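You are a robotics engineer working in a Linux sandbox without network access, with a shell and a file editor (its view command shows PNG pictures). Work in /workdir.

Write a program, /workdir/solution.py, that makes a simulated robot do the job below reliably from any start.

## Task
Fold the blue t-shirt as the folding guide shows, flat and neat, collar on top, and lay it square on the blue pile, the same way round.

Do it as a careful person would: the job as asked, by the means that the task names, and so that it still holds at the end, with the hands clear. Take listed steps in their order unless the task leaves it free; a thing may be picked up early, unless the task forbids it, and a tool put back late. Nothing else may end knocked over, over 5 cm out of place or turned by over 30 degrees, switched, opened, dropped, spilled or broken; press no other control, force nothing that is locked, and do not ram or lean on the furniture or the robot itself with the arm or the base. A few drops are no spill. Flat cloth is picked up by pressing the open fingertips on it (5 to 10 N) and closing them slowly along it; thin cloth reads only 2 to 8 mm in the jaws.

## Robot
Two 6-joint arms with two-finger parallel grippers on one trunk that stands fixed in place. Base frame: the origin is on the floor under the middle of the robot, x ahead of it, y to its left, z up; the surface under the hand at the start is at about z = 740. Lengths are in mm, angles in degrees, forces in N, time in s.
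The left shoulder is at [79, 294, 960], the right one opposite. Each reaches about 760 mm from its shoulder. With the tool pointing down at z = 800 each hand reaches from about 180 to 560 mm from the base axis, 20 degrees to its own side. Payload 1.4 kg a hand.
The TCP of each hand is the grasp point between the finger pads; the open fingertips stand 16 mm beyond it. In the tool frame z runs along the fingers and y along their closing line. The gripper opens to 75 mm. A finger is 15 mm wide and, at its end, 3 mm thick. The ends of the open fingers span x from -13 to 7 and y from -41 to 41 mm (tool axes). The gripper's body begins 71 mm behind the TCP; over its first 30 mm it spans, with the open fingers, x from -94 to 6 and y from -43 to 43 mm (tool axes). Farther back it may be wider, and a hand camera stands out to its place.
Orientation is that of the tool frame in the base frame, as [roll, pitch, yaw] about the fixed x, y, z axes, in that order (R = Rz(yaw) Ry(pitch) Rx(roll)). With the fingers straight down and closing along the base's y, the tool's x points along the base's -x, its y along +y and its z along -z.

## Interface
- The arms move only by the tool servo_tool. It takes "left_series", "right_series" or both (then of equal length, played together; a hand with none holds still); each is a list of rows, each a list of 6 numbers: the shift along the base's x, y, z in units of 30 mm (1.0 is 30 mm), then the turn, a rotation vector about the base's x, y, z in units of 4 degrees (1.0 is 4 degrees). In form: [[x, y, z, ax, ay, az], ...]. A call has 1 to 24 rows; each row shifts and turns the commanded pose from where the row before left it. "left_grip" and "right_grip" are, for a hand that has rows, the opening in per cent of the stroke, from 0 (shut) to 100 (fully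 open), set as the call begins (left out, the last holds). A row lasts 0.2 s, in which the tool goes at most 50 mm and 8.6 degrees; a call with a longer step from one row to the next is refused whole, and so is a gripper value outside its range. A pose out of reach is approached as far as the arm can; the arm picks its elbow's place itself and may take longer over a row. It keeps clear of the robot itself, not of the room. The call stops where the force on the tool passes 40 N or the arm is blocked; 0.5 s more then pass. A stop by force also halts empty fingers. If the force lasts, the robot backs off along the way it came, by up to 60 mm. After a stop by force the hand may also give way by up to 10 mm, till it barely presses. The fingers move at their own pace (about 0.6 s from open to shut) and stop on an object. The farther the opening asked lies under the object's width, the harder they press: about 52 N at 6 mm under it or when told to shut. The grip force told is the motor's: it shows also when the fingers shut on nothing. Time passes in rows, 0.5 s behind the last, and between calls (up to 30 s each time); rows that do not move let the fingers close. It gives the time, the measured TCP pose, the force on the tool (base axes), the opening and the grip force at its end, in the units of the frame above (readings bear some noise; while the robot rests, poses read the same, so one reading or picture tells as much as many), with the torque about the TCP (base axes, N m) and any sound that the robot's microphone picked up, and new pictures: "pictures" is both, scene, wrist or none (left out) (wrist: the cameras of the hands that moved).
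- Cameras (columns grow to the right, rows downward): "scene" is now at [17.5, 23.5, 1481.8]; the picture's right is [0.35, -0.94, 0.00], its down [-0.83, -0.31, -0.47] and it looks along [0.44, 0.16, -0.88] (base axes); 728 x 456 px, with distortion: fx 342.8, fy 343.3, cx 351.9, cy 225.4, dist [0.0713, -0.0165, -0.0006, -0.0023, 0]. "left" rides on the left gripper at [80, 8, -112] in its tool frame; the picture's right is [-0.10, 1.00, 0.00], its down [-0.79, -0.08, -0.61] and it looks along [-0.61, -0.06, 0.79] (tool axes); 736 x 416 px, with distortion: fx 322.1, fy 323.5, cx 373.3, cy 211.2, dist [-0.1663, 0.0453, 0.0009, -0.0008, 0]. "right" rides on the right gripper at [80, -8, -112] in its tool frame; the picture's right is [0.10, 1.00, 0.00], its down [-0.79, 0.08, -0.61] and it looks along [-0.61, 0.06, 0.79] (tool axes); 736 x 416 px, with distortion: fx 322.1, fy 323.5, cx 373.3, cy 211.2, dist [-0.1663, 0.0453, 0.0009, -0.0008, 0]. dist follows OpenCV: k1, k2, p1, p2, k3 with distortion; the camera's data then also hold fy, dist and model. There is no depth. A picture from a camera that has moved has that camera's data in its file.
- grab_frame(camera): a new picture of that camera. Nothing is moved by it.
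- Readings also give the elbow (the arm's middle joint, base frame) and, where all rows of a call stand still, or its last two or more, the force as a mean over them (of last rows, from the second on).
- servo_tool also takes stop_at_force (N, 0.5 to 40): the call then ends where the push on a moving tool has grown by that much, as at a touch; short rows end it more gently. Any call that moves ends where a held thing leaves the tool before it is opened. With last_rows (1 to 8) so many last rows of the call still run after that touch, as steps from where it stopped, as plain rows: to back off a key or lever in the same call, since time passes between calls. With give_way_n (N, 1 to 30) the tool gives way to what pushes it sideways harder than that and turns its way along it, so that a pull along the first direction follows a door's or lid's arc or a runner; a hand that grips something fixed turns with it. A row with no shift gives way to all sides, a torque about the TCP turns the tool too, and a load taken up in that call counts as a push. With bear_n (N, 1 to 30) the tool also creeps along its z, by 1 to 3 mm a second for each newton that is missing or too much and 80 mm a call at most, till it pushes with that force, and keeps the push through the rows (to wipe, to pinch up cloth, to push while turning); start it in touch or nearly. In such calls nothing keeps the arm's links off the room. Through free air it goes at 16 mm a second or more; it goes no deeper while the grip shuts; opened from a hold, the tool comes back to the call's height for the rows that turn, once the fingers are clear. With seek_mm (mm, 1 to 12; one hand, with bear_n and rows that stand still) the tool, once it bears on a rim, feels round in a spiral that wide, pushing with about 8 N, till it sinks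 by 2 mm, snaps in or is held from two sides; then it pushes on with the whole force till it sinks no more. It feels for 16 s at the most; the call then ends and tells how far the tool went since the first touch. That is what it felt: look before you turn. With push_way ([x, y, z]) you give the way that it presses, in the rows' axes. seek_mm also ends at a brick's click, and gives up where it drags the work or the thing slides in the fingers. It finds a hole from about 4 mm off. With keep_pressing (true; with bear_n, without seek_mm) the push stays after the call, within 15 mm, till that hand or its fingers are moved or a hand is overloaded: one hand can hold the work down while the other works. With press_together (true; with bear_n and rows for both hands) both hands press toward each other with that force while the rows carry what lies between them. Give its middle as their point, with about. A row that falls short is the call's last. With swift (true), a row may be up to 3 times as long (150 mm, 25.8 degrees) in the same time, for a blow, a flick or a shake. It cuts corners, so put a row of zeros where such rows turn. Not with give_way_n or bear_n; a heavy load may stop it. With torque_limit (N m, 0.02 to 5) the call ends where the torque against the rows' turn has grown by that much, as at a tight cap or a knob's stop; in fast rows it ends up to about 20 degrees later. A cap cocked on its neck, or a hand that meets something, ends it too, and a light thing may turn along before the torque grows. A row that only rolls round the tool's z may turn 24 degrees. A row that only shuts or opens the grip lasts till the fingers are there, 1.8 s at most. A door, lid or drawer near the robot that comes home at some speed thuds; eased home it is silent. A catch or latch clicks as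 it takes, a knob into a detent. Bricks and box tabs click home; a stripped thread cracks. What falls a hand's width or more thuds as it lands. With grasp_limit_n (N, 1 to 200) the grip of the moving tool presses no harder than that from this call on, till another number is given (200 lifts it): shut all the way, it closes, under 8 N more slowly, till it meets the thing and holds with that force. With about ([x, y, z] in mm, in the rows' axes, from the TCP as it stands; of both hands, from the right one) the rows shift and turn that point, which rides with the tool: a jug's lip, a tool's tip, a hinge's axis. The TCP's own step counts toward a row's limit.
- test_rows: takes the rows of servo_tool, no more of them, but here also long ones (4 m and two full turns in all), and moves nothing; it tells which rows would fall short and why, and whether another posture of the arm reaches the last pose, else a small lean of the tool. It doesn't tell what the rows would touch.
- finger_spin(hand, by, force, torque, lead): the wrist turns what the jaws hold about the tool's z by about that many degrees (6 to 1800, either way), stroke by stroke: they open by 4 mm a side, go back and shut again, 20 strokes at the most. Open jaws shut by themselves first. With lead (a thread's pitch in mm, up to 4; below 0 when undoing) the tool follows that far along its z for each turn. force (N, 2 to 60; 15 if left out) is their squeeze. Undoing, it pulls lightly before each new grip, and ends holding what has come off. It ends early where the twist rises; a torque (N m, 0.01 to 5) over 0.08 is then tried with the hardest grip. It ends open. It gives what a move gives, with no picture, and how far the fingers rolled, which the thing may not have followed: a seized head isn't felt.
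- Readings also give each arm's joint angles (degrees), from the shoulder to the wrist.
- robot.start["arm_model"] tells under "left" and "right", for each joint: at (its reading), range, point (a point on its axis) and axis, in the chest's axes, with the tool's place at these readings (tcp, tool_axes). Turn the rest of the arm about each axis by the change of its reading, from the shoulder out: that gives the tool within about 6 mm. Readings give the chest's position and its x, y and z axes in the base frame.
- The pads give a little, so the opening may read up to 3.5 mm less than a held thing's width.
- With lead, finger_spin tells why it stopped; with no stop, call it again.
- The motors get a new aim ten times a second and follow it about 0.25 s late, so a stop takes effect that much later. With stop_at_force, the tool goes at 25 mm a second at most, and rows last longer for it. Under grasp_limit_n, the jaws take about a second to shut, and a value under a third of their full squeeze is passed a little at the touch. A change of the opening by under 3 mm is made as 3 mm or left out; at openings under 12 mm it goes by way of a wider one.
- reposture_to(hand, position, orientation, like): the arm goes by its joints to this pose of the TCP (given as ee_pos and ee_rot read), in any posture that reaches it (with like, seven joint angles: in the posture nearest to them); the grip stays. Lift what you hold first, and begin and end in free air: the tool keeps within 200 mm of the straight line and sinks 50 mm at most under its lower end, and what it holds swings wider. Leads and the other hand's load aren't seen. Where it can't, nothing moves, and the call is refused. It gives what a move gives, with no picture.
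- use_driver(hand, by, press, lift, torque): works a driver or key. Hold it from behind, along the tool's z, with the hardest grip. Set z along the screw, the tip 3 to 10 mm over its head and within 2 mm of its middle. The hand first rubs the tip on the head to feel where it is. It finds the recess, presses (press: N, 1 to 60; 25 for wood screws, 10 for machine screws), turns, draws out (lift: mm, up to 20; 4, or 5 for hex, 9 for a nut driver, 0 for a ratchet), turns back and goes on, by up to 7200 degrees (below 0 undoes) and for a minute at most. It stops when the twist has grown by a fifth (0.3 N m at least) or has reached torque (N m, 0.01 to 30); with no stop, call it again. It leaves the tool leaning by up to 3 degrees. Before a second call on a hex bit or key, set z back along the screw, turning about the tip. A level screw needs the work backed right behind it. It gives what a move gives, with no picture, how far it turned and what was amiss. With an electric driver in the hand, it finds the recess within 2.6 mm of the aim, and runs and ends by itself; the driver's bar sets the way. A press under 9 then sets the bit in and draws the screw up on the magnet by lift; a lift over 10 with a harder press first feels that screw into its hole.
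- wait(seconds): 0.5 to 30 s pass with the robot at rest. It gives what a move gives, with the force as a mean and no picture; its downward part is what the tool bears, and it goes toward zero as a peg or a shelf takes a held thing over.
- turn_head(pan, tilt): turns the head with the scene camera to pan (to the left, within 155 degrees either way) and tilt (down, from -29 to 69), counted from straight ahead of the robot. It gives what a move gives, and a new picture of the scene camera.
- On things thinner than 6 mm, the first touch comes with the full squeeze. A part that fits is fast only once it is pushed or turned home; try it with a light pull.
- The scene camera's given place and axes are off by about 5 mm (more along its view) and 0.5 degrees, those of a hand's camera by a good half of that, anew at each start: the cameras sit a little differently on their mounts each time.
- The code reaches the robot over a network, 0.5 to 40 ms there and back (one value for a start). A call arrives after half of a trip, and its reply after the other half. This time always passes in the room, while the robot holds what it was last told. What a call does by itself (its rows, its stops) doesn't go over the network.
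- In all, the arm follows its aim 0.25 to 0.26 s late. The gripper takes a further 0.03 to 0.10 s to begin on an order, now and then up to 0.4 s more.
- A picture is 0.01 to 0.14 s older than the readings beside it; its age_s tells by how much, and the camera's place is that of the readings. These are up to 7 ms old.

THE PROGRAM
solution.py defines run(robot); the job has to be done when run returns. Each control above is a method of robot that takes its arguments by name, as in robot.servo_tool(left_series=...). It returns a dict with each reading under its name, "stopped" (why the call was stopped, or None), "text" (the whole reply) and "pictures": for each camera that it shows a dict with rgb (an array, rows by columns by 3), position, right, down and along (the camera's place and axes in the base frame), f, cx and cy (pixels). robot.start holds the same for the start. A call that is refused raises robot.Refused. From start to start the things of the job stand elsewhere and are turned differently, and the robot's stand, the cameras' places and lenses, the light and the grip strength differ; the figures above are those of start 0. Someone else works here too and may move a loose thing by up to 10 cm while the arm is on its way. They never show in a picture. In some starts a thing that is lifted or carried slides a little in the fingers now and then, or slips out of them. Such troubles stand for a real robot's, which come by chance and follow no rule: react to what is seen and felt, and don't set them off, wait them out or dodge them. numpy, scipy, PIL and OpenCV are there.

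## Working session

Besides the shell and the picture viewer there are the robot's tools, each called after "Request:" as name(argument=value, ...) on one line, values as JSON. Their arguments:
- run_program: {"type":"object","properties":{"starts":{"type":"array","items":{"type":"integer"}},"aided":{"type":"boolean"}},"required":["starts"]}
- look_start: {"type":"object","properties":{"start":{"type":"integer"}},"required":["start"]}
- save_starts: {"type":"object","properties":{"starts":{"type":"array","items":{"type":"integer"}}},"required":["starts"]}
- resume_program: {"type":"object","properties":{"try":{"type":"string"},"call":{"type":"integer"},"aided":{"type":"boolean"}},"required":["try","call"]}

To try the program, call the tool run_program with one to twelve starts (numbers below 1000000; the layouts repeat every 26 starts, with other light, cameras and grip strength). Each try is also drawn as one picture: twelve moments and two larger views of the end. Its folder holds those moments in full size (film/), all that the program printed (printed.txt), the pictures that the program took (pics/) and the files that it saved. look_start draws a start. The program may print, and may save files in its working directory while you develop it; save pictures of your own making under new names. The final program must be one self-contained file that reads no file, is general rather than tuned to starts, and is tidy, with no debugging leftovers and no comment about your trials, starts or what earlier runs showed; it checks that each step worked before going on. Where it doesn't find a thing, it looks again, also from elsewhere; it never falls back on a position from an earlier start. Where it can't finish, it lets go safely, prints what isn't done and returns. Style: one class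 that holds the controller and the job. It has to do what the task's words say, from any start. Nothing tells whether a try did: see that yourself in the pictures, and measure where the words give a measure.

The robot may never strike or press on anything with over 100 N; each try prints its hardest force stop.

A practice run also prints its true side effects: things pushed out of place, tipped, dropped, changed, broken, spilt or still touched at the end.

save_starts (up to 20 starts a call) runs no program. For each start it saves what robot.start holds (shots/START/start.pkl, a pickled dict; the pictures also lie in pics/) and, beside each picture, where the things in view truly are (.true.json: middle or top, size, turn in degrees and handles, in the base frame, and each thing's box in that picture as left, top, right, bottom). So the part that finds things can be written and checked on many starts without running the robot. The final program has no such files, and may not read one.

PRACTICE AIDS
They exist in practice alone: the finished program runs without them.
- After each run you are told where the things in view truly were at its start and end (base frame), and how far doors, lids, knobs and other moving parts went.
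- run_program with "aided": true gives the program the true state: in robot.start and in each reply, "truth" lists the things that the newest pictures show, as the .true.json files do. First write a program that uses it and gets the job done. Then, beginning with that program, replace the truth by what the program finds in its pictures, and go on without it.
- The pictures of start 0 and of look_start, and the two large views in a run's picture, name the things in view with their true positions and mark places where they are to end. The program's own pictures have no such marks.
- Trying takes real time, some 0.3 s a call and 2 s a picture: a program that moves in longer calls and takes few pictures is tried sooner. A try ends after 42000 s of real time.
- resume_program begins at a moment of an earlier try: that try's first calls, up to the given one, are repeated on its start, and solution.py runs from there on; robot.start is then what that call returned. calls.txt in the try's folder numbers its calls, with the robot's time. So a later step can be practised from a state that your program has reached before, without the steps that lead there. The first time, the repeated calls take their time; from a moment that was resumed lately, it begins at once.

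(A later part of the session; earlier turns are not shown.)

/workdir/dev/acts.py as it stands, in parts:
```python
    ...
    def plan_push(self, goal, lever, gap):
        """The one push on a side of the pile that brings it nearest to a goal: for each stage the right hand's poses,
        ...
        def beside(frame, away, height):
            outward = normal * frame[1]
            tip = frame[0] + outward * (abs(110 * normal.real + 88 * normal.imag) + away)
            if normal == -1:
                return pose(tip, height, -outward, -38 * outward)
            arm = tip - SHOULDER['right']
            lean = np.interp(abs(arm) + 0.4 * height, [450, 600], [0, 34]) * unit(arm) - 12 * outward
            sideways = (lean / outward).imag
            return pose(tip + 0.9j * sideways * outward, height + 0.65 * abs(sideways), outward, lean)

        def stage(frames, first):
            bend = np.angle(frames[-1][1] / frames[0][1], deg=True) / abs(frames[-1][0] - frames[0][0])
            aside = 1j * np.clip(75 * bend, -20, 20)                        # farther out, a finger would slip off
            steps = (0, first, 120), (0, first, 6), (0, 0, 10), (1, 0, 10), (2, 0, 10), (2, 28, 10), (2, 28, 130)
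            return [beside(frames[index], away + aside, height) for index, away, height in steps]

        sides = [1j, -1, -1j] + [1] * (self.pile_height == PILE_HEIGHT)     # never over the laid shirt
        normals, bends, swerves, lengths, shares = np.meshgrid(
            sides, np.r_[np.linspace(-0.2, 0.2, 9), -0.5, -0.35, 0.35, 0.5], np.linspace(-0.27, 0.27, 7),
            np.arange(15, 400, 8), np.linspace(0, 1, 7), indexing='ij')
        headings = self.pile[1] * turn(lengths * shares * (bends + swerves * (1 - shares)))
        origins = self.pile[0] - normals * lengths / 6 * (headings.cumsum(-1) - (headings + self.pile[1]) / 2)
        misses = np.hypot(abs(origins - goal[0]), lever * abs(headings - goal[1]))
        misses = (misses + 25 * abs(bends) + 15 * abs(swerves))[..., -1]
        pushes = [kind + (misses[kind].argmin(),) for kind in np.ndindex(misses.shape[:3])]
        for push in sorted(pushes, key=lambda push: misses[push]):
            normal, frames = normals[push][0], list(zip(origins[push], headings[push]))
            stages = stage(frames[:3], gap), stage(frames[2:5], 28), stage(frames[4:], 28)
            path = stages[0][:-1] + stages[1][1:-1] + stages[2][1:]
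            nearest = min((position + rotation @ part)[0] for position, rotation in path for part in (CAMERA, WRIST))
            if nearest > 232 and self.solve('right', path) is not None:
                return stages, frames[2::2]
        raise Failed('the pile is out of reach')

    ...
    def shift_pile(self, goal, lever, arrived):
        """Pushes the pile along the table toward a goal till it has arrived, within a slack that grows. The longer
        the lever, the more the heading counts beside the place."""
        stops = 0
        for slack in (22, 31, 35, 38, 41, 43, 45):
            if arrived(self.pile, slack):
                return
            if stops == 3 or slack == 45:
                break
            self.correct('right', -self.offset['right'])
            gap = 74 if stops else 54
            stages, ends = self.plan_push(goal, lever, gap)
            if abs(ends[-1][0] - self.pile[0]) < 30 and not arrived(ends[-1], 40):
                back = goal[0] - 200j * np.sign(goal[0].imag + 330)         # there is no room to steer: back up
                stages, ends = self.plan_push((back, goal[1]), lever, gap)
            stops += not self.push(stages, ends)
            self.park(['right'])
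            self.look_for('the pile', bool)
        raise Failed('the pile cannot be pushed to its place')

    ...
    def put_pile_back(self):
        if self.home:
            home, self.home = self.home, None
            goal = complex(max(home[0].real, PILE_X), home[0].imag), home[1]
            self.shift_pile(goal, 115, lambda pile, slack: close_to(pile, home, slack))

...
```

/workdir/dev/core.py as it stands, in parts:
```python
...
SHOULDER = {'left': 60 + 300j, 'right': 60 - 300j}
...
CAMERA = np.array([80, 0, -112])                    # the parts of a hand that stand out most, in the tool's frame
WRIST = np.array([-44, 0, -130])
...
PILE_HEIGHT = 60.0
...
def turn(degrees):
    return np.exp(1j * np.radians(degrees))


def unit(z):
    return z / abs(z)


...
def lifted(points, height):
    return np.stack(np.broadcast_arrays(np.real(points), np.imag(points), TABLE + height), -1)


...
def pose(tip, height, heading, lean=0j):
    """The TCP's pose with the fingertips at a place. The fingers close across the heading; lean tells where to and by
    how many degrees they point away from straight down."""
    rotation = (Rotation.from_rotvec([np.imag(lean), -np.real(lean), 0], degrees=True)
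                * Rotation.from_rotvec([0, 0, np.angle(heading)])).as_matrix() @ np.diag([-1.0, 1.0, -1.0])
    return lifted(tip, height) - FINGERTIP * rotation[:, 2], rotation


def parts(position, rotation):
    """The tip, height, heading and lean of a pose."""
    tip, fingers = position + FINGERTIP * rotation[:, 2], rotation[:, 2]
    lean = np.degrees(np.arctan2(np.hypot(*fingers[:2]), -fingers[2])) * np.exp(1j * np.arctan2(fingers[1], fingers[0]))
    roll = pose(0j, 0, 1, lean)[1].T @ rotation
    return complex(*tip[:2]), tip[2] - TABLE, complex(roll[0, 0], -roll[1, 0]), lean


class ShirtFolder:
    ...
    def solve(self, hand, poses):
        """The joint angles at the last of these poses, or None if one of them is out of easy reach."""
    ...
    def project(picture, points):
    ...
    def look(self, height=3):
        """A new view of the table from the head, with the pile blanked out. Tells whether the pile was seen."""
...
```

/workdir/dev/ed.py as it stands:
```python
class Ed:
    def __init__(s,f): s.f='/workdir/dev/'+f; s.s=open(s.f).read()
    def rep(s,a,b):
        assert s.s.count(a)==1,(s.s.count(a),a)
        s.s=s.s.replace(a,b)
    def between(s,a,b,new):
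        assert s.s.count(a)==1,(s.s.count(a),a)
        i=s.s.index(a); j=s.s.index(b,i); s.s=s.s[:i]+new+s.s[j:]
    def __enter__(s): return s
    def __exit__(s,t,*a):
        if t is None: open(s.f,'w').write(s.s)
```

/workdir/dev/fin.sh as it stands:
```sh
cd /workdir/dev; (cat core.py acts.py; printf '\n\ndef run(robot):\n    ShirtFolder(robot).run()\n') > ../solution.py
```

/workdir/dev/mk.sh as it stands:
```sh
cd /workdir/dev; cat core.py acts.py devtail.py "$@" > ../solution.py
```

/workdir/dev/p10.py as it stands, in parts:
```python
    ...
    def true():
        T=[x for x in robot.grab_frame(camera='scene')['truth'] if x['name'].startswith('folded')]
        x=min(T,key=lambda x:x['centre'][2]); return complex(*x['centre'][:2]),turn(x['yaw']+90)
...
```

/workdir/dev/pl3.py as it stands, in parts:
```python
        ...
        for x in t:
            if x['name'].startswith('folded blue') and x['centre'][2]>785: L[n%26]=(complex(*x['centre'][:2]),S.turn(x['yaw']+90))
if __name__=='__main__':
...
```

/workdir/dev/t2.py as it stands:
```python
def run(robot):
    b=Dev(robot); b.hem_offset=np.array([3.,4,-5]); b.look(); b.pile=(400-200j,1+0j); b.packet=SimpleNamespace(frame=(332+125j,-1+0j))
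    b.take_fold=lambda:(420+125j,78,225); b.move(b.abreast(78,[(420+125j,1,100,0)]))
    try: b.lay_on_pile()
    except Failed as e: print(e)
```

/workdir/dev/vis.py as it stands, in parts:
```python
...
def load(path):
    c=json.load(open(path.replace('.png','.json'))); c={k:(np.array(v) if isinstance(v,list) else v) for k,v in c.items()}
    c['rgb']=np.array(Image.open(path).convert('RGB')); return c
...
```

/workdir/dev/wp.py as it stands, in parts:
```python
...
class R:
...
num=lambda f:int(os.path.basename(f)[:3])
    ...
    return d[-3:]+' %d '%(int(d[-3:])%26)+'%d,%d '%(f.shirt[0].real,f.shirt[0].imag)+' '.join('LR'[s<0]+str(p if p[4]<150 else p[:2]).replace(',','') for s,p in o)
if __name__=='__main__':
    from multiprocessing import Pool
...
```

```bash
cd /workdir/dev; cat > /tmp/p8.py <<'E'
import sys,glob,pickle,os; sys.path.insert(0,'/workdir/dev')
from wp import S,R,num,load,np
print(sorted(glob.glob('/workdir/shots/*'))[:40])
r=R(); f=S.ShirtFolder(r)
print(f.chest)
for pile in [(322-529j,-30),(322-529j,-27),(330-524j,-29),(335-524j,-29),(315-529j,-30),(310-555j,-27)]:
    f.pile=pile[0],S.turn(pile[1])
    x,y=np.clip(f.pile[0].real-50,320,430),-200
    goal=(complex(x,y),S.turn(np.interp(x,[320,400,430],[-5,0,8])))
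    st,ends=f.plan_push(goal,160,54)
    print(pile,[(np.round(e[0]),round(np.angle(e[1],deg=True))) for e in ends],np.round(st[0][1][0]))
E
python3 /tmp/p8.py; for d in 051_start19 063_start747 071_start799 101_start929 110_start903 111_start955 112_start123 113_start799; do echo $d $(cat ../runs/$d/printed.txt | head -2); done; cat ../runs/119_start1007/pics/003_scene.json | head -c 400
```

```text
['/workdir/shots/0', '/workdir/shots/1', '/workdir/shots/10', '/workdir/shots/11', '/workdir/shots/12', '/workdir/shots/13', '/workdir/shots/14', '/workdir/shots/15', '/workdir/shots/16', '/workdir/shots/17', '/workdir/shots/18', '/workdir/shots/19', '/workdir/shots/2', '/workdir/shots/20', '/workdir/shots/21', '/workdir/shots/22', '/workdir/shots/23', '/workdir/shots/24', '/workdir/shots/25', '/workdir/shots/3', '/workdir/shots/4', '/workdir/shots/5', '/workdir/shots/6', '/workdir/shots/7', '/workdir/shots/8', '/workdir/shots/9']
[  0.   0. 960.]
((322-529j), -30) [(np.complex128(320-533j), -30), (np.complex128(317-538j), -30), (np.complex128(314-542j), -30)] [ 395. -403.  762.]
((322-529j), -27) [(np.complex128(347-419j), -1), (np.complex128(340-305j), 5), (np.complex128(342-191j), -10)] [ 272. -666.  762.]
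((330-524j), -29) [(np.complex128(353-419j), 2), (np.complex128(338-312j), 12), (np.complex128(320-204j), 4)] [ 277. -661.  762.]
((335-524j), -29) [(np.complex128(358-419j), 2), (np.complex128(343-312j), 12), (np.complex128(325-204j), 4)] [ 282. -661.  762.]
((315-529j), -30) [(np.complex128(312-533j), -30), (np.complex128(310-538j), -30), (np.complex128(308-542j), -30)] [ 388. -403.  762.]
((310-555j), -27) [(np.complex128(308-559j), -27), (np.complex128(305-564j), -27), (np.complex128(303-568j), -27)] [ 376. -426.  762.]
051_start19
063_start747 The job is not finished: the shirt did not come to lie square on the pile Tidying up is not finished: the pile cannot be pushed to its place
071_start799 The job is not finished: the hands were stopped while carrying the shirt
101_start929
110_start903 The job is not finished: the hands were stopped while carrying the shirt
111_start955
112_start123 arm 55 (-0-1j) tip (56-46j) (33-83j) moved (2+26j) turn 15 arm 85 1j tip (87+42j) (91+93j) moved (-26-22j) turn -16
113_start799
{"position": [19.3, -9.1, 1484.1], "right": [-0.1382, -0.9904, 0.0], "down": [-0.8746, 0.1221, -0.4691], "along": [0.4646, -0.0649, -0.8831], "f": 273.9, "cx": 351.9, "cy": 225.4, "fy": 274.3, "dist": [0.0713, -0.0165, -0.0006, -0.0023, 0], "model": "radial", "age_s": 0.042}
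```

Request:
save_starts(starts=[1007])

```text
shots/1007: start.pkl, pics/000_scene.true.json, pics/000_right.true.json, pics/000_left.true.json
```

```bash
cd /workdir/dev; cat > /tmp/p9.py <<'E'
import sys,glob,pickle,os; sys.path.insert(0,'/workdir/dev')
import wp
from wp import R,num,load,np
src=wp.src.replace("            if nearest > 232 and","            DBG.append((normal,misses[push],nearest,[ (position + rotation @ part).round() for position, rotation in path for part in (CAMERA, WRIST) if (position + rotation @ part)[0]==nearest][0],path))\n            if nearest > 232 and")
S=type(sys)('S'); S.DBG=[]; exec(src,S.__dict__)
R.start=pickle.load(open('/workdir/shots/1007/start.pkl','rb'))
r=R(); f=S.ShirtFolder(r)
for pile in [(322-529j,-30),(310-555j,-27)]:
    S.DBG.clear()
    f.pile=pile[0],S.turn(pile[1])
    goal=(complex(320,-200),S.turn(-5))
    st,ends=f.plan_push(goal,160,54)
    for n,m,ne,p,path in S.DBG[:6]: print(n,round(m),p,f.solve('right',path) is not None)
E
python3 /tmp/p9.py; cat > /tmp/v.py <<'E'
import sys; sys.path.insert(0,'/workdir/dev')
from wp import S,R,load,np
import cv2
p=load('/workdir/runs/119_start1007/pics/138_scene.png')
out=[]
for h in (0,220):
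    grid=(600-np.arange(0,900,2))[:,None]+1j*(800-np.arange(0,1700,2))
    c,r=S.ShirtFolder.project(p,S.lifted(grid,h))
    im=cv2.remap(p['rgb'],c,r,cv2.INTER_LINEAR)
    im=np.uint8(255*(im/255)**0.6)
    for y in range(-800,801,100): cv2.line(im,((800-y)//2,0),((800-y)//2,450),(255,0,0) if y%400==0 else (90,90,255),1)
    for x in range(-200,601,100): cv2.line(im,(0,(600-x)//2),(850,(600-x)//2),(255,0,0) if x%200==0 else (90,90,255),1)
    out.append(im)
cv2.imwrite('/tmp/v.png',np.vstack(out)[...,::-1])
E
python3 /tmp/v.py
```

```text
(-0-1j) 30 [ 230. -720.  998.] True
(-0-1j) 37 [ 227. -719.  997.] True
(-0-1j) 51 [ 228. -719.  997.] True
(-0-1j) 58 [ 224. -718.  996.] True
(-0-1j) 72 [ 227. -719.  997.] True
(-0-1j) 74 [ 230. -720.  998.] True
(-0-1j) 17 [ 224. -740. 1003.] True
(-0-1j) 41 [ 220. -739. 1002.] True
(-0-1j) 45 [ 219. -739. 1002.] True
(-0-1j) 46 [ 223. -740. 1003.] True
(-0-1j) 63 [ 216. -739. 1001.] True
(-0-1j) 63 [ 226. -740. 1003.] True
```

View /tmp/v.png

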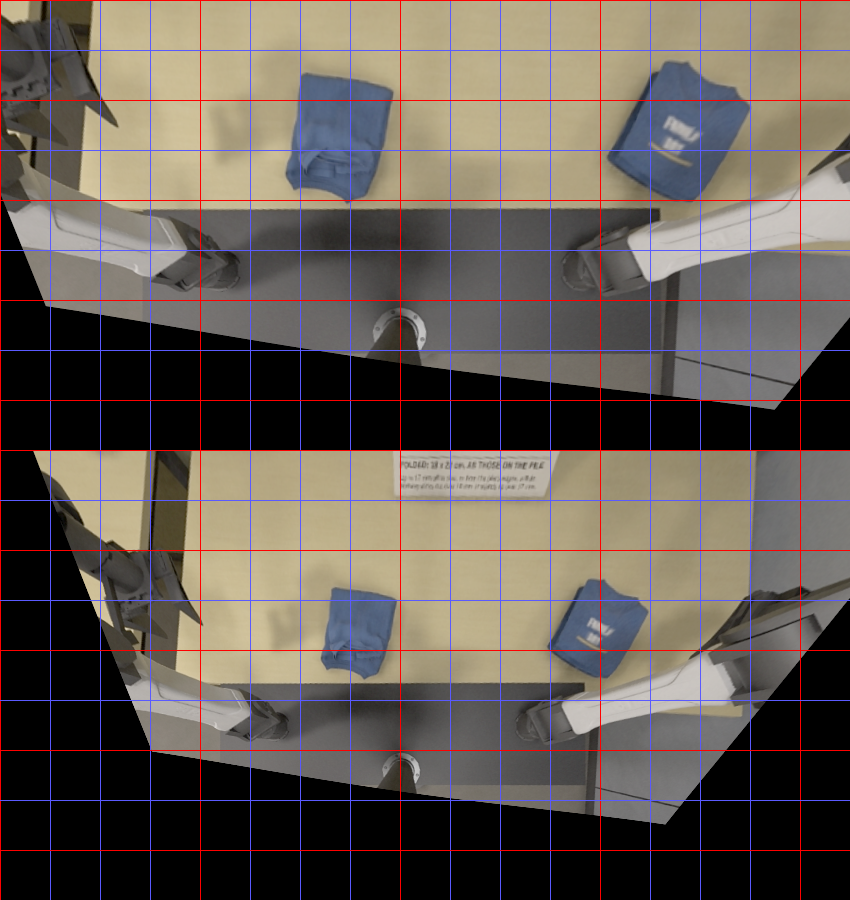

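```bash
cd /workdir/dev; cat > /tmp/e.py <<'E'
from ed import Ed
with Ed('acts.py') as e:
    e.rep("""            nearest = min((position + rotation @ part)[0] for position, rotation in path for part in (CAMERA, WRIST))
            if nearest > 232 and self.solve('right', path) is not None:
""","""            x, y, _ = np.transpose([p + r @ part for p, r in path for part in (CAMERA, WRIST)])
            clear = np.all(x > np.interp(y, [-640, -560], [185, 232]))      # of the robot's base
            if clear and self.solve('right', path) is not None:
""")
    e.rep("""                stages, ends = self.plan_push((back, goal[1]), lever, gap)
""","""                stages, ends = self.plan_push((back, goal[1]), lever, gap)
                if abs(ends[-1][0] - self.pile[0]) < 30:
                    break
""")
E
grep -c "of the robot's base$" acts.py; grep -q "clear = np.all" acts.py || PYTHONPATH=. python3 /tmp/e.py; diff acts.py acts_v23.py
cat > /tmp/sw.py <<'E'
import sys,glob,pickle,os,json; sys.path.insert(0,'/workdir/dev')
from wp import S,R,num,load,np
from types import SimpleNamespace as NS
def piles():
    o={}
    for n in range(26):
        for p in glob.glob(f'/workdir/shots/{n}/pics/*.true.json'):
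            J=json.load(open(p)); J=J if isinstance(J,list) else J.get('things',J)
            for t in J:
                if t['name'].startswith('folded blue'):
                    c=t.get('middle') or t.get('centre'); a=[v for k,v in t.items() if k.startswith(('turn','yaw'))][0]
                    if n not in o or c[2]>o[n][2]: o[n]=(complex(c[0],c[1]),a+90,c[2])
    return o
def one(a):
    n,z,ang=a
    rng=np.random.default_rng(int(abs(z)*1000))
    f=S.ShirtFolder(R()); f.pile=z,S.turn(ang); f.packet=NS(frame=(331+112j,-1)); cnt=[0]
    def push(st,ends):
        L=abs(ends[-1][0]-f.pile[0]); s=0.4+L/400
        f.pile=ends[-1][0]+s*complex(*rng.normal(0,7,2)),ends[-1][1]*S.turn(s*rng.normal(0,3)); cnt[0]+=1; return True
    f.push=push; f.park=lambda *a:None; f.look_for=lambda *a:None
    f.home=f.pile
    x,y=np.clip(z.real-50,320,430),-206
    try: f.shift_pile((complex(x,y),S.turn(np.interp(x,[320,400,430],[-5,0,8]))),160,f.in_reach)
    except S.Failed as e: return a,'IN',cnt[0]
    f.pile_height+=22
    try: f.put_pile_back()
    except S.Failed as e: return a,'BACK',cnt[0]
    return a,'ok',cnt[0]
if __name__=='__main__':
    P=piles(); print({n:(int(p[0].real),int(p[0].imag),int(p[1])) for n,p in P.items()})
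    rng=np.random.default_rng(1); s=float(sys.argv[1])
    A=[(n,p[0]+complex(*rng.normal(0,s,2)),p[1]+rng.normal(0,2)) for n,p in P.items() for _ in range(int(sys.argv[2]))]
    from multiprocessing import Pool
    res=Pool(4).map(one,A)
    print(len(res),np.bincount([r[2] for r in res if r[1]=='ok']))
    for a,w,c in res:
        if w!='ok': print(a[0],np.round(a[1]),round(a[2]),w,c)
E
time timeout 550 python3 /tmp/sw.py 7 8
```

```text
0
428,430c428,429
<             x, y, _ = np.transpose([p + r @ part for p, r in path for part in (CAMERA, WRIST)])
<             clear = np.all(x > np.interp(y, [-640, -560], [185, 232]))      # of the robot's base
<             if clear and self.solve('right', path) is not None:
---
>             nearest = min((position + rotation @ part)[0] for position, rotation in path for part in (CAMERA, WRIST))
>             if nearest > 232 and self.solve('right', path) is not None:
470,471d468
<                 if abs(ends[-1][0] - self.pile[0]) < 30:
<                     break
{0: (414, -334, -20), 1: (438, -241, 5), 2: (481, -470, -1), 3: (318, -203, 5), 4: (449, -331, 25), 5: (490, -410, 22), 6: (490, -494, -3), 7: (377, -356, -14), 8: (400, -483, -29), 9: (330, -359, -9), 10: (292, -367, -1), 11: (410, -320, 6), 12: (418, -345, -3), 13: (482, -486, 7), 14: (417, -363, 14), 15: (306, -451, -3), 16: (330, -466, 9), 17: (330, -279, 6), 18: (479, -363, 2), 19: (329, -523, -29), 20: (303, -322, 13), 21: (416, -446, -8), 22: (465, -432, -35), 23: (374, -425, 25), 24: (338, -425, -8), 25: (317, -274, 5)}
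208 [ 10   0 183  11   2   1   1]
real	0m6.981s
user	0m11.423s
sys	0m1.596s
```

```bash
cd /workdir/dev; timeout 250 python3 /tmp/sw.py 10 30 | tail -n +2;  timeout 250 python3 /tmp/sw.py 45 12 | tail -n +2 | tr '\n' ';'; cat > /tmp/mv.py <<'E'
import sys,glob; sys.path.insert(0,'/workdir/dev')
from wp import S,R,num,load,np
def one(d):
  try:
    r=R(); f=S.ShirtFolder(r)
    Ls=set(map(num,glob.glob(d+'/pics/*_left.png'))); Rs=set(map(num,glob.glob(d+'/pics/*_right.png')))
    n=sorted(Ls&Rs)[1]
    F=[p for p in sorted(glob.glob(d+'/pics/*_scene.png')) if num(p)<n]
    o=[]
    for p in (F[2],F[-1]):
        r.pic=load(p); f.look(); o.append(f.pile[0])
    return d[-13:],int(abs(o[0]-o[1]))
  except Exception as e: return d[-13:],-1
from multiprocessing import Pool
res=Pool(4).map(one,sys.argv[1:]); print(len(res),[x for x in res if not 0<=x[1]<12])
E
echo; timeout 70 python3 /tmp/mv.py ../runs/{101,105,108,111,114,117,119}_start*
```

```text
780 [ 41   0 685  36   8   5   1   1   1]
23 (371-435j) 29 IN 1
23 (372-436j) 30 IN 1
312 [ 18   2 250  17   6   4   1];5 (619-370j) 20 IN 0;5 (498-431j) 24 IN 1;5 (533-532j) 22 IN 0;5 (515-458j) 26 IN 1;5 (581-458j) 23 IN 0;5 (574-454j) 21 IN 0;10 (262-343j) -1 BACK 7;13 (580-548j) 5 IN 0;16 (249-522j) 9 IN 1;19 (169-613j) -30 IN 0;19 (225-432j) -31 IN 1;23 (276-447j) 26 BACK 3;23 (444-443j) 33 IN 6;24 (241-392j) -10 IN 0;
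84 []
```

```bash
cd /workdir/dev; cat > /tmp/sw2.py <<'E'
import sys; sys.path.insert(0,'/workdir/dev'); sys.path.insert(0,'/tmp')
from wp import S,R,np
from types import SimpleNamespace as NS
def one(a):
    k,z,ang=a
    rng=np.random.default_rng(k)
    f=S.ShirtFolder(R()); f.pile=z,S.turn(ang); f.packet=NS(frame=(331+112j,-1)); tr=[]
    sh=lambda p:'%d,%d,%d'%(p[0].real,p[0].imag,np.angle(p[1],deg=True))
    tr.append(sh(f.pile))
    def push(st,ends):
        L=abs(ends[-1][0]-f.pile[0]); s=0.4+L/400
        f.pile=ends[-1][0]+s*complex(*rng.normal(0,7,2)),ends[-1][1]*S.turn(s*rng.normal(0,3)); tr.append(sh(ends[-1])+'>'+sh(f.pile)); return True
    f.push=push; f.park=lambda *a:None; f.look_for=lambda *a:None
    f.home=f.pile
    x,y=np.clip(z.real-50,320,430),-206
    try: f.shift_pile((complex(x,y),S.turn(np.interp(x,[320,400,430],[-5,0,8]))),160,f.in_reach)
    except S.Failed as e: return 'IN',tr,str(e)
    return 'ok',tr,''
rng=np.random.default_rng(0)
from multiprocessing import Pool
res=Pool(4).map(one,[(k,372-430j+complex(*rng.normal(0,5,2)),25+rng.normal(0,2.5)) for k in range(300)])
print(sum(r[0]=='ok' for r in res))
for r in res[:6]+[r for r in res if r[0]!='ok'][:8]: print(r)
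E
python3 /tmp/sw2.py
```

```text
277
('ok', ['372,-430,26', '309,-212,-8>310,-213,-6'], '')
('ok', ['372,-432,25', '325,-210,-8>327,-204,-7'], '')
('ok', ['378,-425,23', '332,-200,0>333,-204,-1'], '')
('ok', ['365,-433,25', '321,-210,-9>335,-227,-8'], '')
('ok', ['360,-431,21', '319,-205,-1>314,-206,3'], '')
('ok', ['368,-432,24', '317,-200,0>312,-210,0'], '')
('IN', ['369,-435,29', '257,-424,-30>255,-418,-27'], 'the pile cannot be pushed to its place')
('IN', ['371,-435,27', '254,-274,27>254,-282,34', '222,-228,27>224,-226,27'], 'the pile cannot be pushed to its place')
('IN', ['375,-433,28', '211,-405,-32>220,-404,-32'], 'the pile cannot be pushed to its place')
('IN', ['371,-434,27', '259,-299,36>263,-291,37', '220,-198,21>213,-198,21'], 'the pile cannot be pushed to its place')
('IN', ['369,-431,29', '256,-420,-29>251,-421,-27'], 'the pile cannot be pushed to its place')
('IN', ['368,-438,26', '259,-302,35>256,-302,35', '214,-217,25>212,-210,27'], 'the pile cannot be pushed to its place')
('IN', ['373,-436,27', '263,-300,35>263,-303,35', '218,-211,25>221,-219,28'], 'the pile cannot be pushed to its place')
('IN', ['378,-435,27', '215,-404,-33>218,-400,-35'], 'the pile cannot be pushed to its place')
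```

```bash
cd /workdir/dev; cat > /tmp/p9.py <<'E'
import sys,glob,pickle,os; sys.path.insert(0,'/workdir/dev')
import wp
from wp import R,num,load,np
src=wp.src.replace("            if clear and","            DBG.append((normal,misses[push],clear,x.min(),y[x.argmin()],x.argmin()//2,path,frames,bends[push][0],swerves[push][0]))\n            if clear and")
S=type(sys)('S'); S.DBG=[]; exec(src,S.__dict__)
r=R(); f=S.ShirtFolder(r); print(f.arms['right']['range'].tolist())
for pile in [(371-435j,27),(369-435j,29)]:
    S.DBG.clear()
    f.pile=pile[0],S.turn(pile[1])
    st,ends=f.plan_push((complex(321,-206),S.turn(-5)),160,54)
    print(pile,len(S.DBG))
    for n,m,c,x,y,i,path,fr,b,s in S.DBG[:7]:
        k=next((k for k in range(1,len(path)+1) if f.solve('right',path[:k]) is None),None)
        print(n,round(m),round(b,2),round(s,2),c,round(x),round(y),i,'fails at',k, None if not k or k==1 else f.solve('right',path[:k-1]).round(), None if not k else [np.round(v,1) for v in S.parts(*path[k-1])])
E
python3 /tmp/p9.py | sed 's/np\.\(complex128\|float64\)//g'
```

```text
[[-148.0, 173.0], [-88.0, 118.0], [0.0, 0.0], [2.0, 175.0], [-88.0, 88.0], [2.0, 178.0], [-118.0, 118.0]]
((371-435j), 27) 30
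(-0-1j) 16 -0.15 0.09 True 279 -399 15 fails at 2 [-39.  56.  45.  78.  84.  24.] [(430-564.3j), (6.5), (0.5-0.9j), (-4.2+9.8j)]
(-0-1j) 19 -0.15 0.0 True 296 -397 15 fails at 2 [-40.  56.  45.  79.  85.  23.] [(425.8-566.4j), (6.3), (0.5-0.9j), (-4.6+10.1j)]
(-0-1j) 25 -0.15 0.18 True 257 -394 15 fails at 2 [-39.  56.  45.  78.  84.  24.] [(434.2-562.2j), (6.6), (0.5-0.9j), (-3.8+9.5j)]
(-0-1j) 27 -0.1 -0.09 True 323 -239 14 fails at 2 [-40.  56.  45.  79.  85.  23.] [(425.1-566.8j), (6.3), (0.5-0.9j), (-4.6+10.1j)]
(-0-1j) 27 -0.1 0.0 True 303 -235 14 fails at 2 [-40.  56.  45.  78.  84.  23.] [(429.3-564.7j), (6.4), (0.5-0.9j), (-4.3+9.8j)]
(-0-1j) 31 -0.15 -0.09 True 316 -404 15 fails at 2 [-40.  57.  45.  79.  85.  23.] [(421.6-568.6j), (6.2), (0.5-0.9j), (-5+10.3j)]
(-0-1j) 34 -0.1 -0.18 True 334 -317 9 fails at 2 [-40.  57.  45.  79.  85.  22.] [(420.9-569j), (6.2), (0.5-0.9j), (-5+10.4j)]
((369-435j), 29) 151
(-0-1j) 10 -0.15 0.0 True 290 -391 15 fails at 2 [-39.  57.  44.  79.  85.  22.] [(428.4-564.4j), (6.4), (0.5-0.9j), (-4.8+9.7j)]
(-0-1j) 18 -0.15 0.09 True 272 -394 15 fails at 2 [-39.  57.  44.  78.  85.  22.] [(432.5-562.1j), (6.5), (0.5-0.9j), (-4.4+9.5j)]
(-0-1j) 21 -0.15 -0.09 True 311 -398 15 fails at 2 [-40.  57.  44.  79.  85.  21.] [(424.3-566.7j), (6.2), (0.5-0.9j), (-5.1+10j)]
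(-0-1j) 32 -0.1 -0.09 True 314 -233 14 fails at 2 [-39.  57.  44.  79.  85.  22.] [(427.7-564.8j), (6.3), (0.5-0.9j), (-4.8+9.8j)]
(-0-1j) 33 -0.15 0.18 True 254 -398 15 fails at 2 [-38.  57.  44.  78.  85.  23.] [(436.6-559.9j), (6.6), (0.5-0.9j), (-4+9.3j)]
(-0-1j) 34 -0.1 -0.18 True 328 -318 9 fails at 2 [-40.  57.  44.  79.  85.  21.] [(423.6-567.1j), (6.2), (0.5-0.9j), (-5.2+10j)]
(-0-1j) 35 -0.15 -0.18 True 323 -480 10 fails at 2 [-40.  57.  44.  80.  85.  21.] [(420.5-568.8j), (6.1), (0.5-0.9j), (-5.5+10.2j)]
```

```bash
cd /workdir/dev; cat > /tmp/p10.py <<'E'
import sys; sys.path.insert(0,'/workdir/dev')
from wp import S,R,np
f=S.ShirtFolder(R()); u=S.turn(-35)
for h in (6,120):
    o=[]
    for a in range(380,621,20):
        o.append((a,next((r for r in range(-25,70) if f.solve('right',[S.pose(S.SHOULDER['right']+a*u,h,u*S.turn(-25),r*u)]) is not None),None),round(np.interp(a+0.4*h,[450,600],[0,34]))))
    print(h,o)
E
python3 /tmp/p10.py
```

```text
6 [(380, -23, 0), (400, -19, 0), (420, -15, 0), (440, -12, 0), (460, -7, 3), (480, -3, 7), (500, 2, 12), (520, 6, 16), (540, 11, 21), (560, 15, 25), (580, 20, 30), (600, 24, 34), (620, 29, 34)]
120 [(380, -13, 0), (400, -10, 0), (420, -7, 4), (440, -4, 9), (460, 0, 13), (480, 3, 18), (500, 7, 22), (520, 11, 27), (540, 16, 31), (560, 20, 34), (580, 24, 34), (600, 28, 34), (620, 33, 34)]
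```

```bash
cd /workdir/dev; cat > /tmp/e.py <<'E'
from ed import Ed
with Ed('acts.py') as e:
    e.rep("""            lean = np.interp(abs(arm) + 0.4 * height, [450, 600], [0, 34]) * unit(arm) - 12 * outward
""","""            reach = np.interp(abs(arm) + 0.4 * height, [450, 600], [0, 34])
            lean = (reach + max(0, 12 * (outward / unit(arm)).real - 9)) * unit(arm) - 12 * outward
""")
    e.rep("""        sides = [1j, -1, -1j] + [1] * (self.pile_height == PILE_HEIGHT)     # never over the laid shirt
""","")
    e.rep("            sides, np.r_[np.linspace(-0.2","            [1j, -1, -1j], np.r_[np.linspace(-0.2")
E
grep -q "reach = np.interp" acts.py || PYTHONPATH=. python3 /tmp/e.py; python3 /tmp/sw2.py | cut -c1-150 | sed -n '1p;8,20p'; timeout 250 python3 /tmp/sw.py 10 40 | tail -n +2;  timeout 250 python3 /tmp/sw.py 45 12 | tail -n +2 | tr '\n' ';'
```

```text
300
1040 [ 52   1 925  50   7   2   2]
10 (276-365j) 1 BACK 7
312 [ 18   2 254  16   5   4   1];5 (619-370j) 20 IN 0;5 (533-532j) 22 IN 0;5 (515-458j) 26 IN 1;5 (581-458j) 23 IN 0;5 (574-454j) 21 IN 0;10 (262-343j) -1 BACK 7;13 (580-548j) 5 IN 0;16 (249-522j) 9 BACK 2;19 (169-613j) -30 IN 0;19 (225-432j) -31 IN 0;23 (276-447j) 26 BACK 3;24 (241-392j) -10 IN 0;
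```

```bash
cd /workdir/dev; sh mk.sh t2.py && python3 fake.py 24 /workdir/runs/075_start758/pics/003_scene.png 2>&1 | tail -2; sh fin.sh; awk 'length>120' ../solution.py | wc -l; cp acts.py acts_v24.py; cp core.py core_v24.py; diff ../solution.py ../runs/119_start1005/solution.py
```

```text
the shirt did not come to lie square on the pile
time 26.999999999999993
0
803,804c803
<             reach = np.interp(abs(arm) + 0.4 * height, [450, 600], [0, 34])
<             lean = (reach + max(0, 12 * (outward / unit(arm)).real - 9)) * unit(arm) - 12 * outward
---
>             lean = np.interp(abs(arm) + 0.4 * height, [450, 600], [0, 34]) * unit(arm) - 12 * outward
813a813
>         sides = [1j, -1, -1j] + [1] * (self.pile_height == PILE_HEIGHT)     # never over the laid shirt
815c815
<             [1j, -1, -1j], np.r_[np.linspace(-0.2, 0.2, 9), -0.5, -0.35, 0.35, 0.5], np.linspace(-0.27, 0.27, 7),
---
>             sides, np.r_[np.linspace(-0.2, 0.2, 9), -0.5, -0.35, 0.35, 0.5], np.linspace(-0.27, 0.27, 7),
826,828c826,827
<             x, y, _ = np.transpose([p + r @ part for p, r in path for part in (CAMERA, WRIST)])
<             clear = np.all(x > np.interp(y, [-640, -560], [185, 232]))      # of the robot's base
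<             if clear and self.solve('right', path) is not None:
---
>             nearest = min((position + rotation @ part)[0] for position, rotation in path for part in (CAMERA, WRIST))
>             if nearest > 232 and self.solve('right', path) is not None:
868,869d866
<                 if abs(ends[-1][0] - self.pile[0]) < 30:
<                     break
```

Request:
run_program(starts=[1033,1037,1017,1018,1019,1020,1021,1022,1023,1024,1025,1026])

```text
start 1033: the program ran to its end; ended at 238 s after 176 calls; force stops 0; side effects: none; picture: runs/121_start1033/film.png
truly, at the start (base frame, mm): blue t-shirt middle [444.0, -82.0, 742.0], its own corners (two of the hem, then the upper outer ends) [[209.0, -244.0, 742.0], [215.0, 89.0, 742.0], [563.0, 168.0, 743.0], [553.0, -337.0, 743.0]], the middle of its top edge [646.0, -86.0, 742.0], 100% lying open; folded blue t-shirt middle [329.0, -523.0, 792.0], turned -119.0 degrees; folded blue t-shirt middle [327.0, -528.0, 771.0], turned -118.0 degrees; folded blue t-shirt middle [334.0, -524.0, 750.0], turned -121.0 degrees
truly, at the end (base frame, mm): blue t-shirt middle [301.0, -511.0, 815.0], its own corners (two of the hem, then the upper outer ends) [[396.0, -524.0, 807.0], [366.0, -573.0, 808.0], [359.0, -477.0, 828.0], [327.0, -578.0, 813.0]], the middle of its top edge [402.0, -570.0, 804.0], 28% lying open; folded blue t-shirt middle [317.0, -516.0, 792.0], turned -119.0 degrees; folded blue t-shirt middle [316.0, -519.0, 771.0], turned -118.0 degrees; folded blue t-shirt middle [319.0, -520.0, 750.0], turned -116.0 degrees

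start 1037: the program ran to its end; ended at 253 s after 181 calls; force stops 0; side effects: none; picture: runs/121_start1037/film.png
truly, at the start (base frame, mm): blue t-shirt middle [429.0, 39.0, 742.0], its own corners (two of the hem, then the upper outer ends) [[201.0, -133.0, 742.0], [194.0, 200.0, 742.0], [539.0, 293.0, 743.0], [549.0, -211.0, 743.0]], the middle of its top edge [632.0, 43.0, 742.0], 100% lying open; folded blue t-shirt middle [374.0, -425.0, 792.0], turned -65.0 degrees; folded blue t-shirt middle [379.0, -434.0, 771.0], turned -64.0 degrees
truly, at the end (base frame, mm): blue t-shirt middle [365.0, -423.0, 817.0], its own corners (two of the hem, then the upper outer ends) [[443.0, -382.0, 813.0], [443.0, -436.0, 809.0], [378.0, -397.0, 819.0], [419.0, -467.0, 820.0]], the middle of its top edge [477.0, -374.0, 804.0], 28% lying open; folded blue t-shirt middle [381.0, -414.0, 792.0], turned -69.0 degrees; folded blue t-shirt middle [386.0, -421.0, 771.0], turned -68.0 degrees; folded blue t-shirt middle [388.0, -420.0, 750.0], turned -69.0 degrees

start 1017: the program ran to its end; ended at 191 s after 134 calls; force stops 0; side effects: none; picture: runs/121_start1017/film.png
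truly, at the start (base frame, mm): blue t-shirt middle [442.0, 167.0, 742.0], its own corners (two of the hem, then the upper outer ends) [[234.0, -28.0, 742.0], [191.0, 302.0, 742.0], [523.0, 432.0, 743.0], [589.0, -68.0, 743.0]], the middle of its top edge [643.0, 194.0, 742.0], 100% lying open; folded blue t-shirt middle [318.0, -203.0, 792.0], turned -85.0 degrees; folded blue t-shirt middle [324.0, -205.0, 771.0], turned -84.0 degrees; folded blue t-shirt middle [329.0, -201.0, 750.0], turned -86.0 degrees
truly, at the end (base frame, mm): blue t-shirt middle [291.0, -210.0, 820.0], its own corners (two of the hem, then the upper outer ends) [[362.0, -183.0, 807.0], [346.0, -244.0, 808.0], [342.0, -149.0, 827.0], [338.0, -252.0, 808.0]], the middle of its top edge [415.0, -194.0, 804.0], 26% lying open; folded blue t-shirt middle [317.0, -203.0, 792.0], turned -85.0 degrees; folded blue t-shirt middle [324.0, -205.0, 771.0], turned -84.0 degrees; folded blue t-shirt middle [329.0, -201.0, 750.0], turned -86.0 degrees

start 1018: the program ran to its end; ended at 232 s after 175 calls; force stops 0; side effects: none; picture: runs/121_start1018/film.png
truly, at the start (base frame, mm): blue t-shirt middle [510.0, 69.0, 742.0], its own corners (two of the hem, then the upper outer ends) [[289.0, -112.0, 742.0], [268.0, 220.0, 742.0], [608.0, 328.0, 743.0], [639.0, -176.0, 743.0]], the middle of its top edge [712.0, 81.0, 742.0], 100% lying open; folded blue t-shirt middle [449.0, -331.0, 792.0], turned -65.0 degrees; folded blue t-shirt middle [455.0, -340.0, 771.0], turned -64.0 degrees; folded blue t-shirt middle [458.0, -331.0, 750.0], turned -67.0 degrees
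truly, at the end (base frame, mm): blue t-shirt middle [444.0, -319.0, 815.0], its own corners (two of the hem, then the upper outer ends) [[523.0, -239.0, 810.0], [546.0, -324.0, 808.0], [460.0, -274.0, 817.0], [508.0, -345.0, 822.0]], the middle of its top edge [547.0, -281.0, 804.0], 28% lying open; folded blue t-shirt middle [446.0, -310.0, 792.0], turned -71.0 degrees; folded blue t-shirt middle [452.0, -315.0, 771.0], turned -69.0 degrees; folded blue t-shirt middle [457.0, -311.0, 750.0], turned -70.0 degrees

start 1019: the program ran to its end; ended at 146 s after 120 calls; force stops 0; side effects: none; picture: runs/121_start1019/film.png
truly, at the start (base frame, mm): blue t-shirt middle [442.0, -58.0, 742.0], its own corners (two of the hem, then the upper outer ends) [[219.0, -236.0, 742.0], [202.0, 96.0, 742.0], [543.0, 199.0, 743.0], [567.0, -301.0, 756.0]], the middle of its top edge [644.0, -48.0, 742.0], 100% lying open; folded blue t-shirt middle [490.0, -410.0, 792.0], turned -68.0 degrees; folded blue t-shirt middle [496.0, -417.0, 771.0], turned -67.0 degrees; folded blue t-shirt middle [499.0, -407.0, 750.0], turned -70.0 degrees
truly, at the end (base frame, mm): blue t-shirt middle [450.0, -79.0, 746.0], its own corners (two of the hem, then the upper outer ends) [[237.0, -88.0, 753.0], [237.0, -59.0, 755.0], [544.0, -79.0, 758.0], [533.0, -283.0, 742.0]], the middle of its top edge [652.0, -51.0, 742.0], 65% lying open; folded blue t-shirt middle [480.0, -419.0, 792.0], turned -73.0 degrees; folded blue t-shirt middle [496.0, -415.0, 771.0], turned -68.0 degrees; folded blue t-shirt middle [500.0, -407.0, 750.0], turned -71.0 degrees
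The job is not finished: a sleeve cannot be folded in

start 1020: the program ran to its end; ended at 220 s after 166 calls; force stops 0; side effects: none; picture: runs/121_start1020/film.png
truly, at the start (base frame, mm): blue t-shirt middle [492.0, -24.0, 742.0], its own corners (two of the hem, then the upper outer ends) [[278.0, -213.0, 742.0], [245.0, 119.0, 742.0], [582.0, 238.0, 743.0], [631.0, -264.0, 743.0]], the middle of its top edge [694.0, -4.0, 742.0], 100% lying open; folded blue t-shirt middle [490.0, -494.0, 792.0], turned -93.0 degrees
truly, at the end (base frame, mm): blue t-shirt middle [453.0, -479.0, 815.0], its own corners (two of the hem, then the upper outer ends) [[524.0, -473.0, 808.0], [516.0, -537.0, 808.0], [513.0, -449.0, 822.0], [472.0, -527.0, 818.0]], the middle of its top edge [579.0, -499.0, 804.0], 30% lying open; folded blue t-shirt middle [477.0, -486.0, 792.0], turned -100.0 degrees; folded blue t-shirt middle [480.0, -499.0, 771.0], turned -99.0 degrees; folded blue t-shirt middle [483.0, -500.0, 750.0], turned -99.0 degrees

start 1021: the program ran to its end; ended at 236 s after 171 calls; force stops 0; side effects: none; picture: runs/121_start1021/film.png
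truly, at the start (base frame, mm): blue t-shirt middle [429.0, 80.0, 742.0], its own corners (two of the hem, then the upper outer ends) [[204.0, -97.0, 742.0], [190.0, 236.0, 742.0], [532.0, 337.0, 743.0], [554.0, -168.0, 743.0]], the middle of its top edge [631.0, 88.0, 742.0], 100% lying open; folded blue t-shirt middle [376.0, -356.0, 792.0], turned -104.0 degrees; folded blue t-shirt middle [377.0, -366.0, 771.0], turned -103.0 degrees; folded blue t-shirt middle [384.0, -359.0, 750.0], turned -105.0 degrees
truly, at the end (base frame, mm): blue t-shirt middle [364.0, -367.0, 816.0], its own corners (two of the hem, then the upper outer ends) [[471.0, -347.0, 812.0], [431.0, -429.0, 811.0], [408.0, -313.0, 820.0], [392.0, -435.0, 825.0]], the middle of its top edge [480.0, -395.0, 804.0], 27% lying open; folded blue t-shirt middle [380.0, -366.0, 792.0], turned -107.0 degrees; folded blue t-shirt middle [380.0, -374.0, 771.0], turned -106.0 degrees; folded blue t-shirt middle [386.0, -373.0, 750.0], turned -106.0 degrees

start 1022: the program ran to its end; ended at 245 s after 186 calls; force stops 0; side effects: none; picture: runs/121_start1022/film.png
truly, at the start (base frame, mm): blue t-shirt middle [425.0, 12.0, 742.0], its own corners (two of the hem, then the upper outer ends) [[172.0, -121.0, 742.0], [219.0, 209.0, 742.0], [573.0, 245.0, 743.0], [503.0, -254.0, 743.0]], the middle of its top edge [625.0, -17.0, 742.0], 100% lying open; folded blue t-shirt middle [400.0, -483.0, 792.0], turned -119.0 degrees; folded blue t-shirt middle [398.0, -487.0, 771.0], turned -118.0 degrees; folded blue t-shirt middle [405.0, -483.0, 750.0], turned -120.0 degrees
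truly, at the end (base frame, mm): blue t-shirt middle [384.0, -463.0, 816.0], its own corners (two of the hem, then the upper outer ends) [[491.0, -473.0, 807.0], [426.0, -542.0, 808.0], [453.0, -464.0, 822.0], [377.0, -536.0, 820.0]], the middle of its top edge [479.0, -537.0, 804.0], 29% lying open; folded blue t-shirt middle [395.0, -470.0, 792.0], turned -128.0 degrees; folded blue t-shirt middle [392.0, -473.0, 771.0], turned -127.0 degrees; folded blue t-shirt middle [397.0, -473.0, 750.0], turned -126.0 degrees

start 1023: the program ran to its end; ended at 273 s after 194 calls; force stops 0; side effects: none; picture: runs/121_start1023/film.png
truly, at the start (base frame, mm): blue t-shirt middle [496.0, -63.0, 742.0], its own corners (two of the hem, then the upper outer ends) [[271.0, -238.0, 742.0], [258.0, 94.0, 742.0], [600.0, 194.0, 743.0], [620.0, -311.0, 743.0]], the middle of its top edge [698.0, -55.0, 742.0], 100% lying open; folded blue t-shirt middle [330.0, -359.0, 792.0], turned -99.0 degrees; folded blue t-shirt middle [332.0, -368.0, 771.0], turned -98.0 degrees; folded blue t-shirt middle [338.0, -365.0, 750.0], turned -100.0 degrees
truly, at the end (base frame, mm): blue t-shirt middle [322.0, -346.0, 818.0], its own corners (two of the hem, then the upper outer ends) [[408.0, -293.0, 808.0], [389.0, -388.0, 807.0], [397.0, -345.0, 816.0], [377.0, -379.0, 814.0]], the middle of its top edge [437.0, -370.0, 804.0], 28% lying open; folded blue t-shirt middle [333.0, -350.0, 792.0], turned -99.0 degrees; folded blue t-shirt middle [336.0, -358.0, 771.0], turned -98.0 degrees; folded blue t-shirt middle [341.0, -356.0, 750.0], turned -97.0 degrees

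start 1024: the program ran to its end; ended at 261 s after 185 calls; force stops 0; side effects: none; picture: runs/121_start1024/film.png
truly, at the start (base frame, mm): blue t-shirt middle [424.0, 65.0, 742.0], its own corners (two of the hem, then the upper outer ends) [[218.0, -132.0, 742.0], [172.0, 198.0, 742.0], [503.0, 331.0, 743.0], [571.0, -169.0, 743.0]], the middle of its top edge [625.0, 93.0, 742.0], 100% lying open; folded blue t-shirt middle [292.0, -367.0, 792.0], turned -91.0 degrees; folded blue t-shirt middle [296.0, -374.0, 771.0], turned -89.0 degrees; folded blue t-shirt middle [301.0, -370.0, 750.0], turned -92.0 degrees
truly, at the end (base frame, mm): blue t-shirt middle [288.0, -376.0, 814.0], its own corners (two of the hem, then the upper outer ends) [[380.0, -340.0, 807.0], [362.0, -430.0, 806.0], [326.0, -324.0, 820.0], [335.0, -421.0, 820.0]], the middle of its top edge [411.0, -383.0, 804.0], 29% lying open; folded blue t-shirt middle [310.0, -374.0, 792.0], turned -95.0 degrees; folded blue t-shirt middle [313.0, -383.0, 771.0], turned -94.0 degrees; folded blue t-shirt middle [318.0, -382.0, 750.0], turned -93.0 degrees

start 1025: the program ran to its end; ended at 224 s after 172 calls; force stops 0; side effects: none; picture: runs/121_start1025/film.png
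truly, at the start (base frame, mm): blue t-shirt middle [480.0, 39.0, 742.0], its own corners (two of the hem, then the upper outer ends) [[244.0, -123.0, 742.0], [251.0, 210.0, 742.0], [600.0, 289.0, 743.0], [589.0, -216.0, 743.0]], the middle of its top edge [682.0, 35.0, 742.0], 100% lying open; folded blue t-shirt middle [410.0, -320.0, 792.0], turned -84.0 degrees; folded blue t-shirt middle [416.0, -321.0, 771.0], turned -83.0 degrees; folded blue t-shirt middle [421.0, -315.0, 750.0], turned -85.0 degrees
truly, at the end (base frame, mm): blue t-shirt middle [392.0, -322.0, 815.0], its own corners (two of the hem, then the upper outer ends) [[481.0, -274.0, 807.0], [478.0, -380.0, 806.0], [442.0, -272.0, 818.0], [435.0, -359.0, 813.0]], the middle of its top edge [509.0, -334.0, 804.0], 29% lying open; folded blue t-shirt middle [407.0, -326.0, 792.0], turned -91.0 degrees; folded blue t-shirt middle [414.0, -331.0, 771.0], turned -90.0 degrees; folded blue t-shirt middle [420.0, -329.0, 750.0], turned -88.0 degrees

start 1026: the program ran to its end; ended at 237 s after 183 calls; force stops 0; side effects: none; picture: runs/121_start1026/film.png
truly, at the start (base frame, mm): blue t-shirt middle [435.0, 61.0, 742.0], its own corners (two of the hem, then the upper outer ends) [[248.0, -154.0, 742.0], [171.0, 170.0, 742.0], [487.0, 332.0, 744.0], [605.0, -157.0, 743.0]], the middle of its top edge [632.0, 108.0, 742.0], 100% lying open; folded blue t-shirt middle [418.0, -345.0, 792.0], turned -93.0 degrees; folded blue t-shirt middle [421.0, -354.0, 771.0], turned -92.0 degrees; folded blue t-shirt middle [427.0, -350.0, 750.0], turned -95.0 degrees
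truly, at the end (base frame, mm): blue t-shirt middle [408.0, -349.0, 818.0], its own corners (two of the hem, then the upper outer ends) [[507.0, -334.0, 807.0], [480.0, -400.0, 808.0], [440.0, -284.0, 820.0], [435.0, -402.0, 824.0]], the middle of its top edge [525.0, -357.0, 804.0], 26% lying open; folded blue t-shirt middle [425.0, -348.0, 792.0], turned -93.0 degrees; folded blue t-shirt middle [429.0, -355.0, 771.0], turned -92.0 degrees; folded blue t-shirt middle [434.0, -353.0, 750.0], turned -91.0 degrees
```

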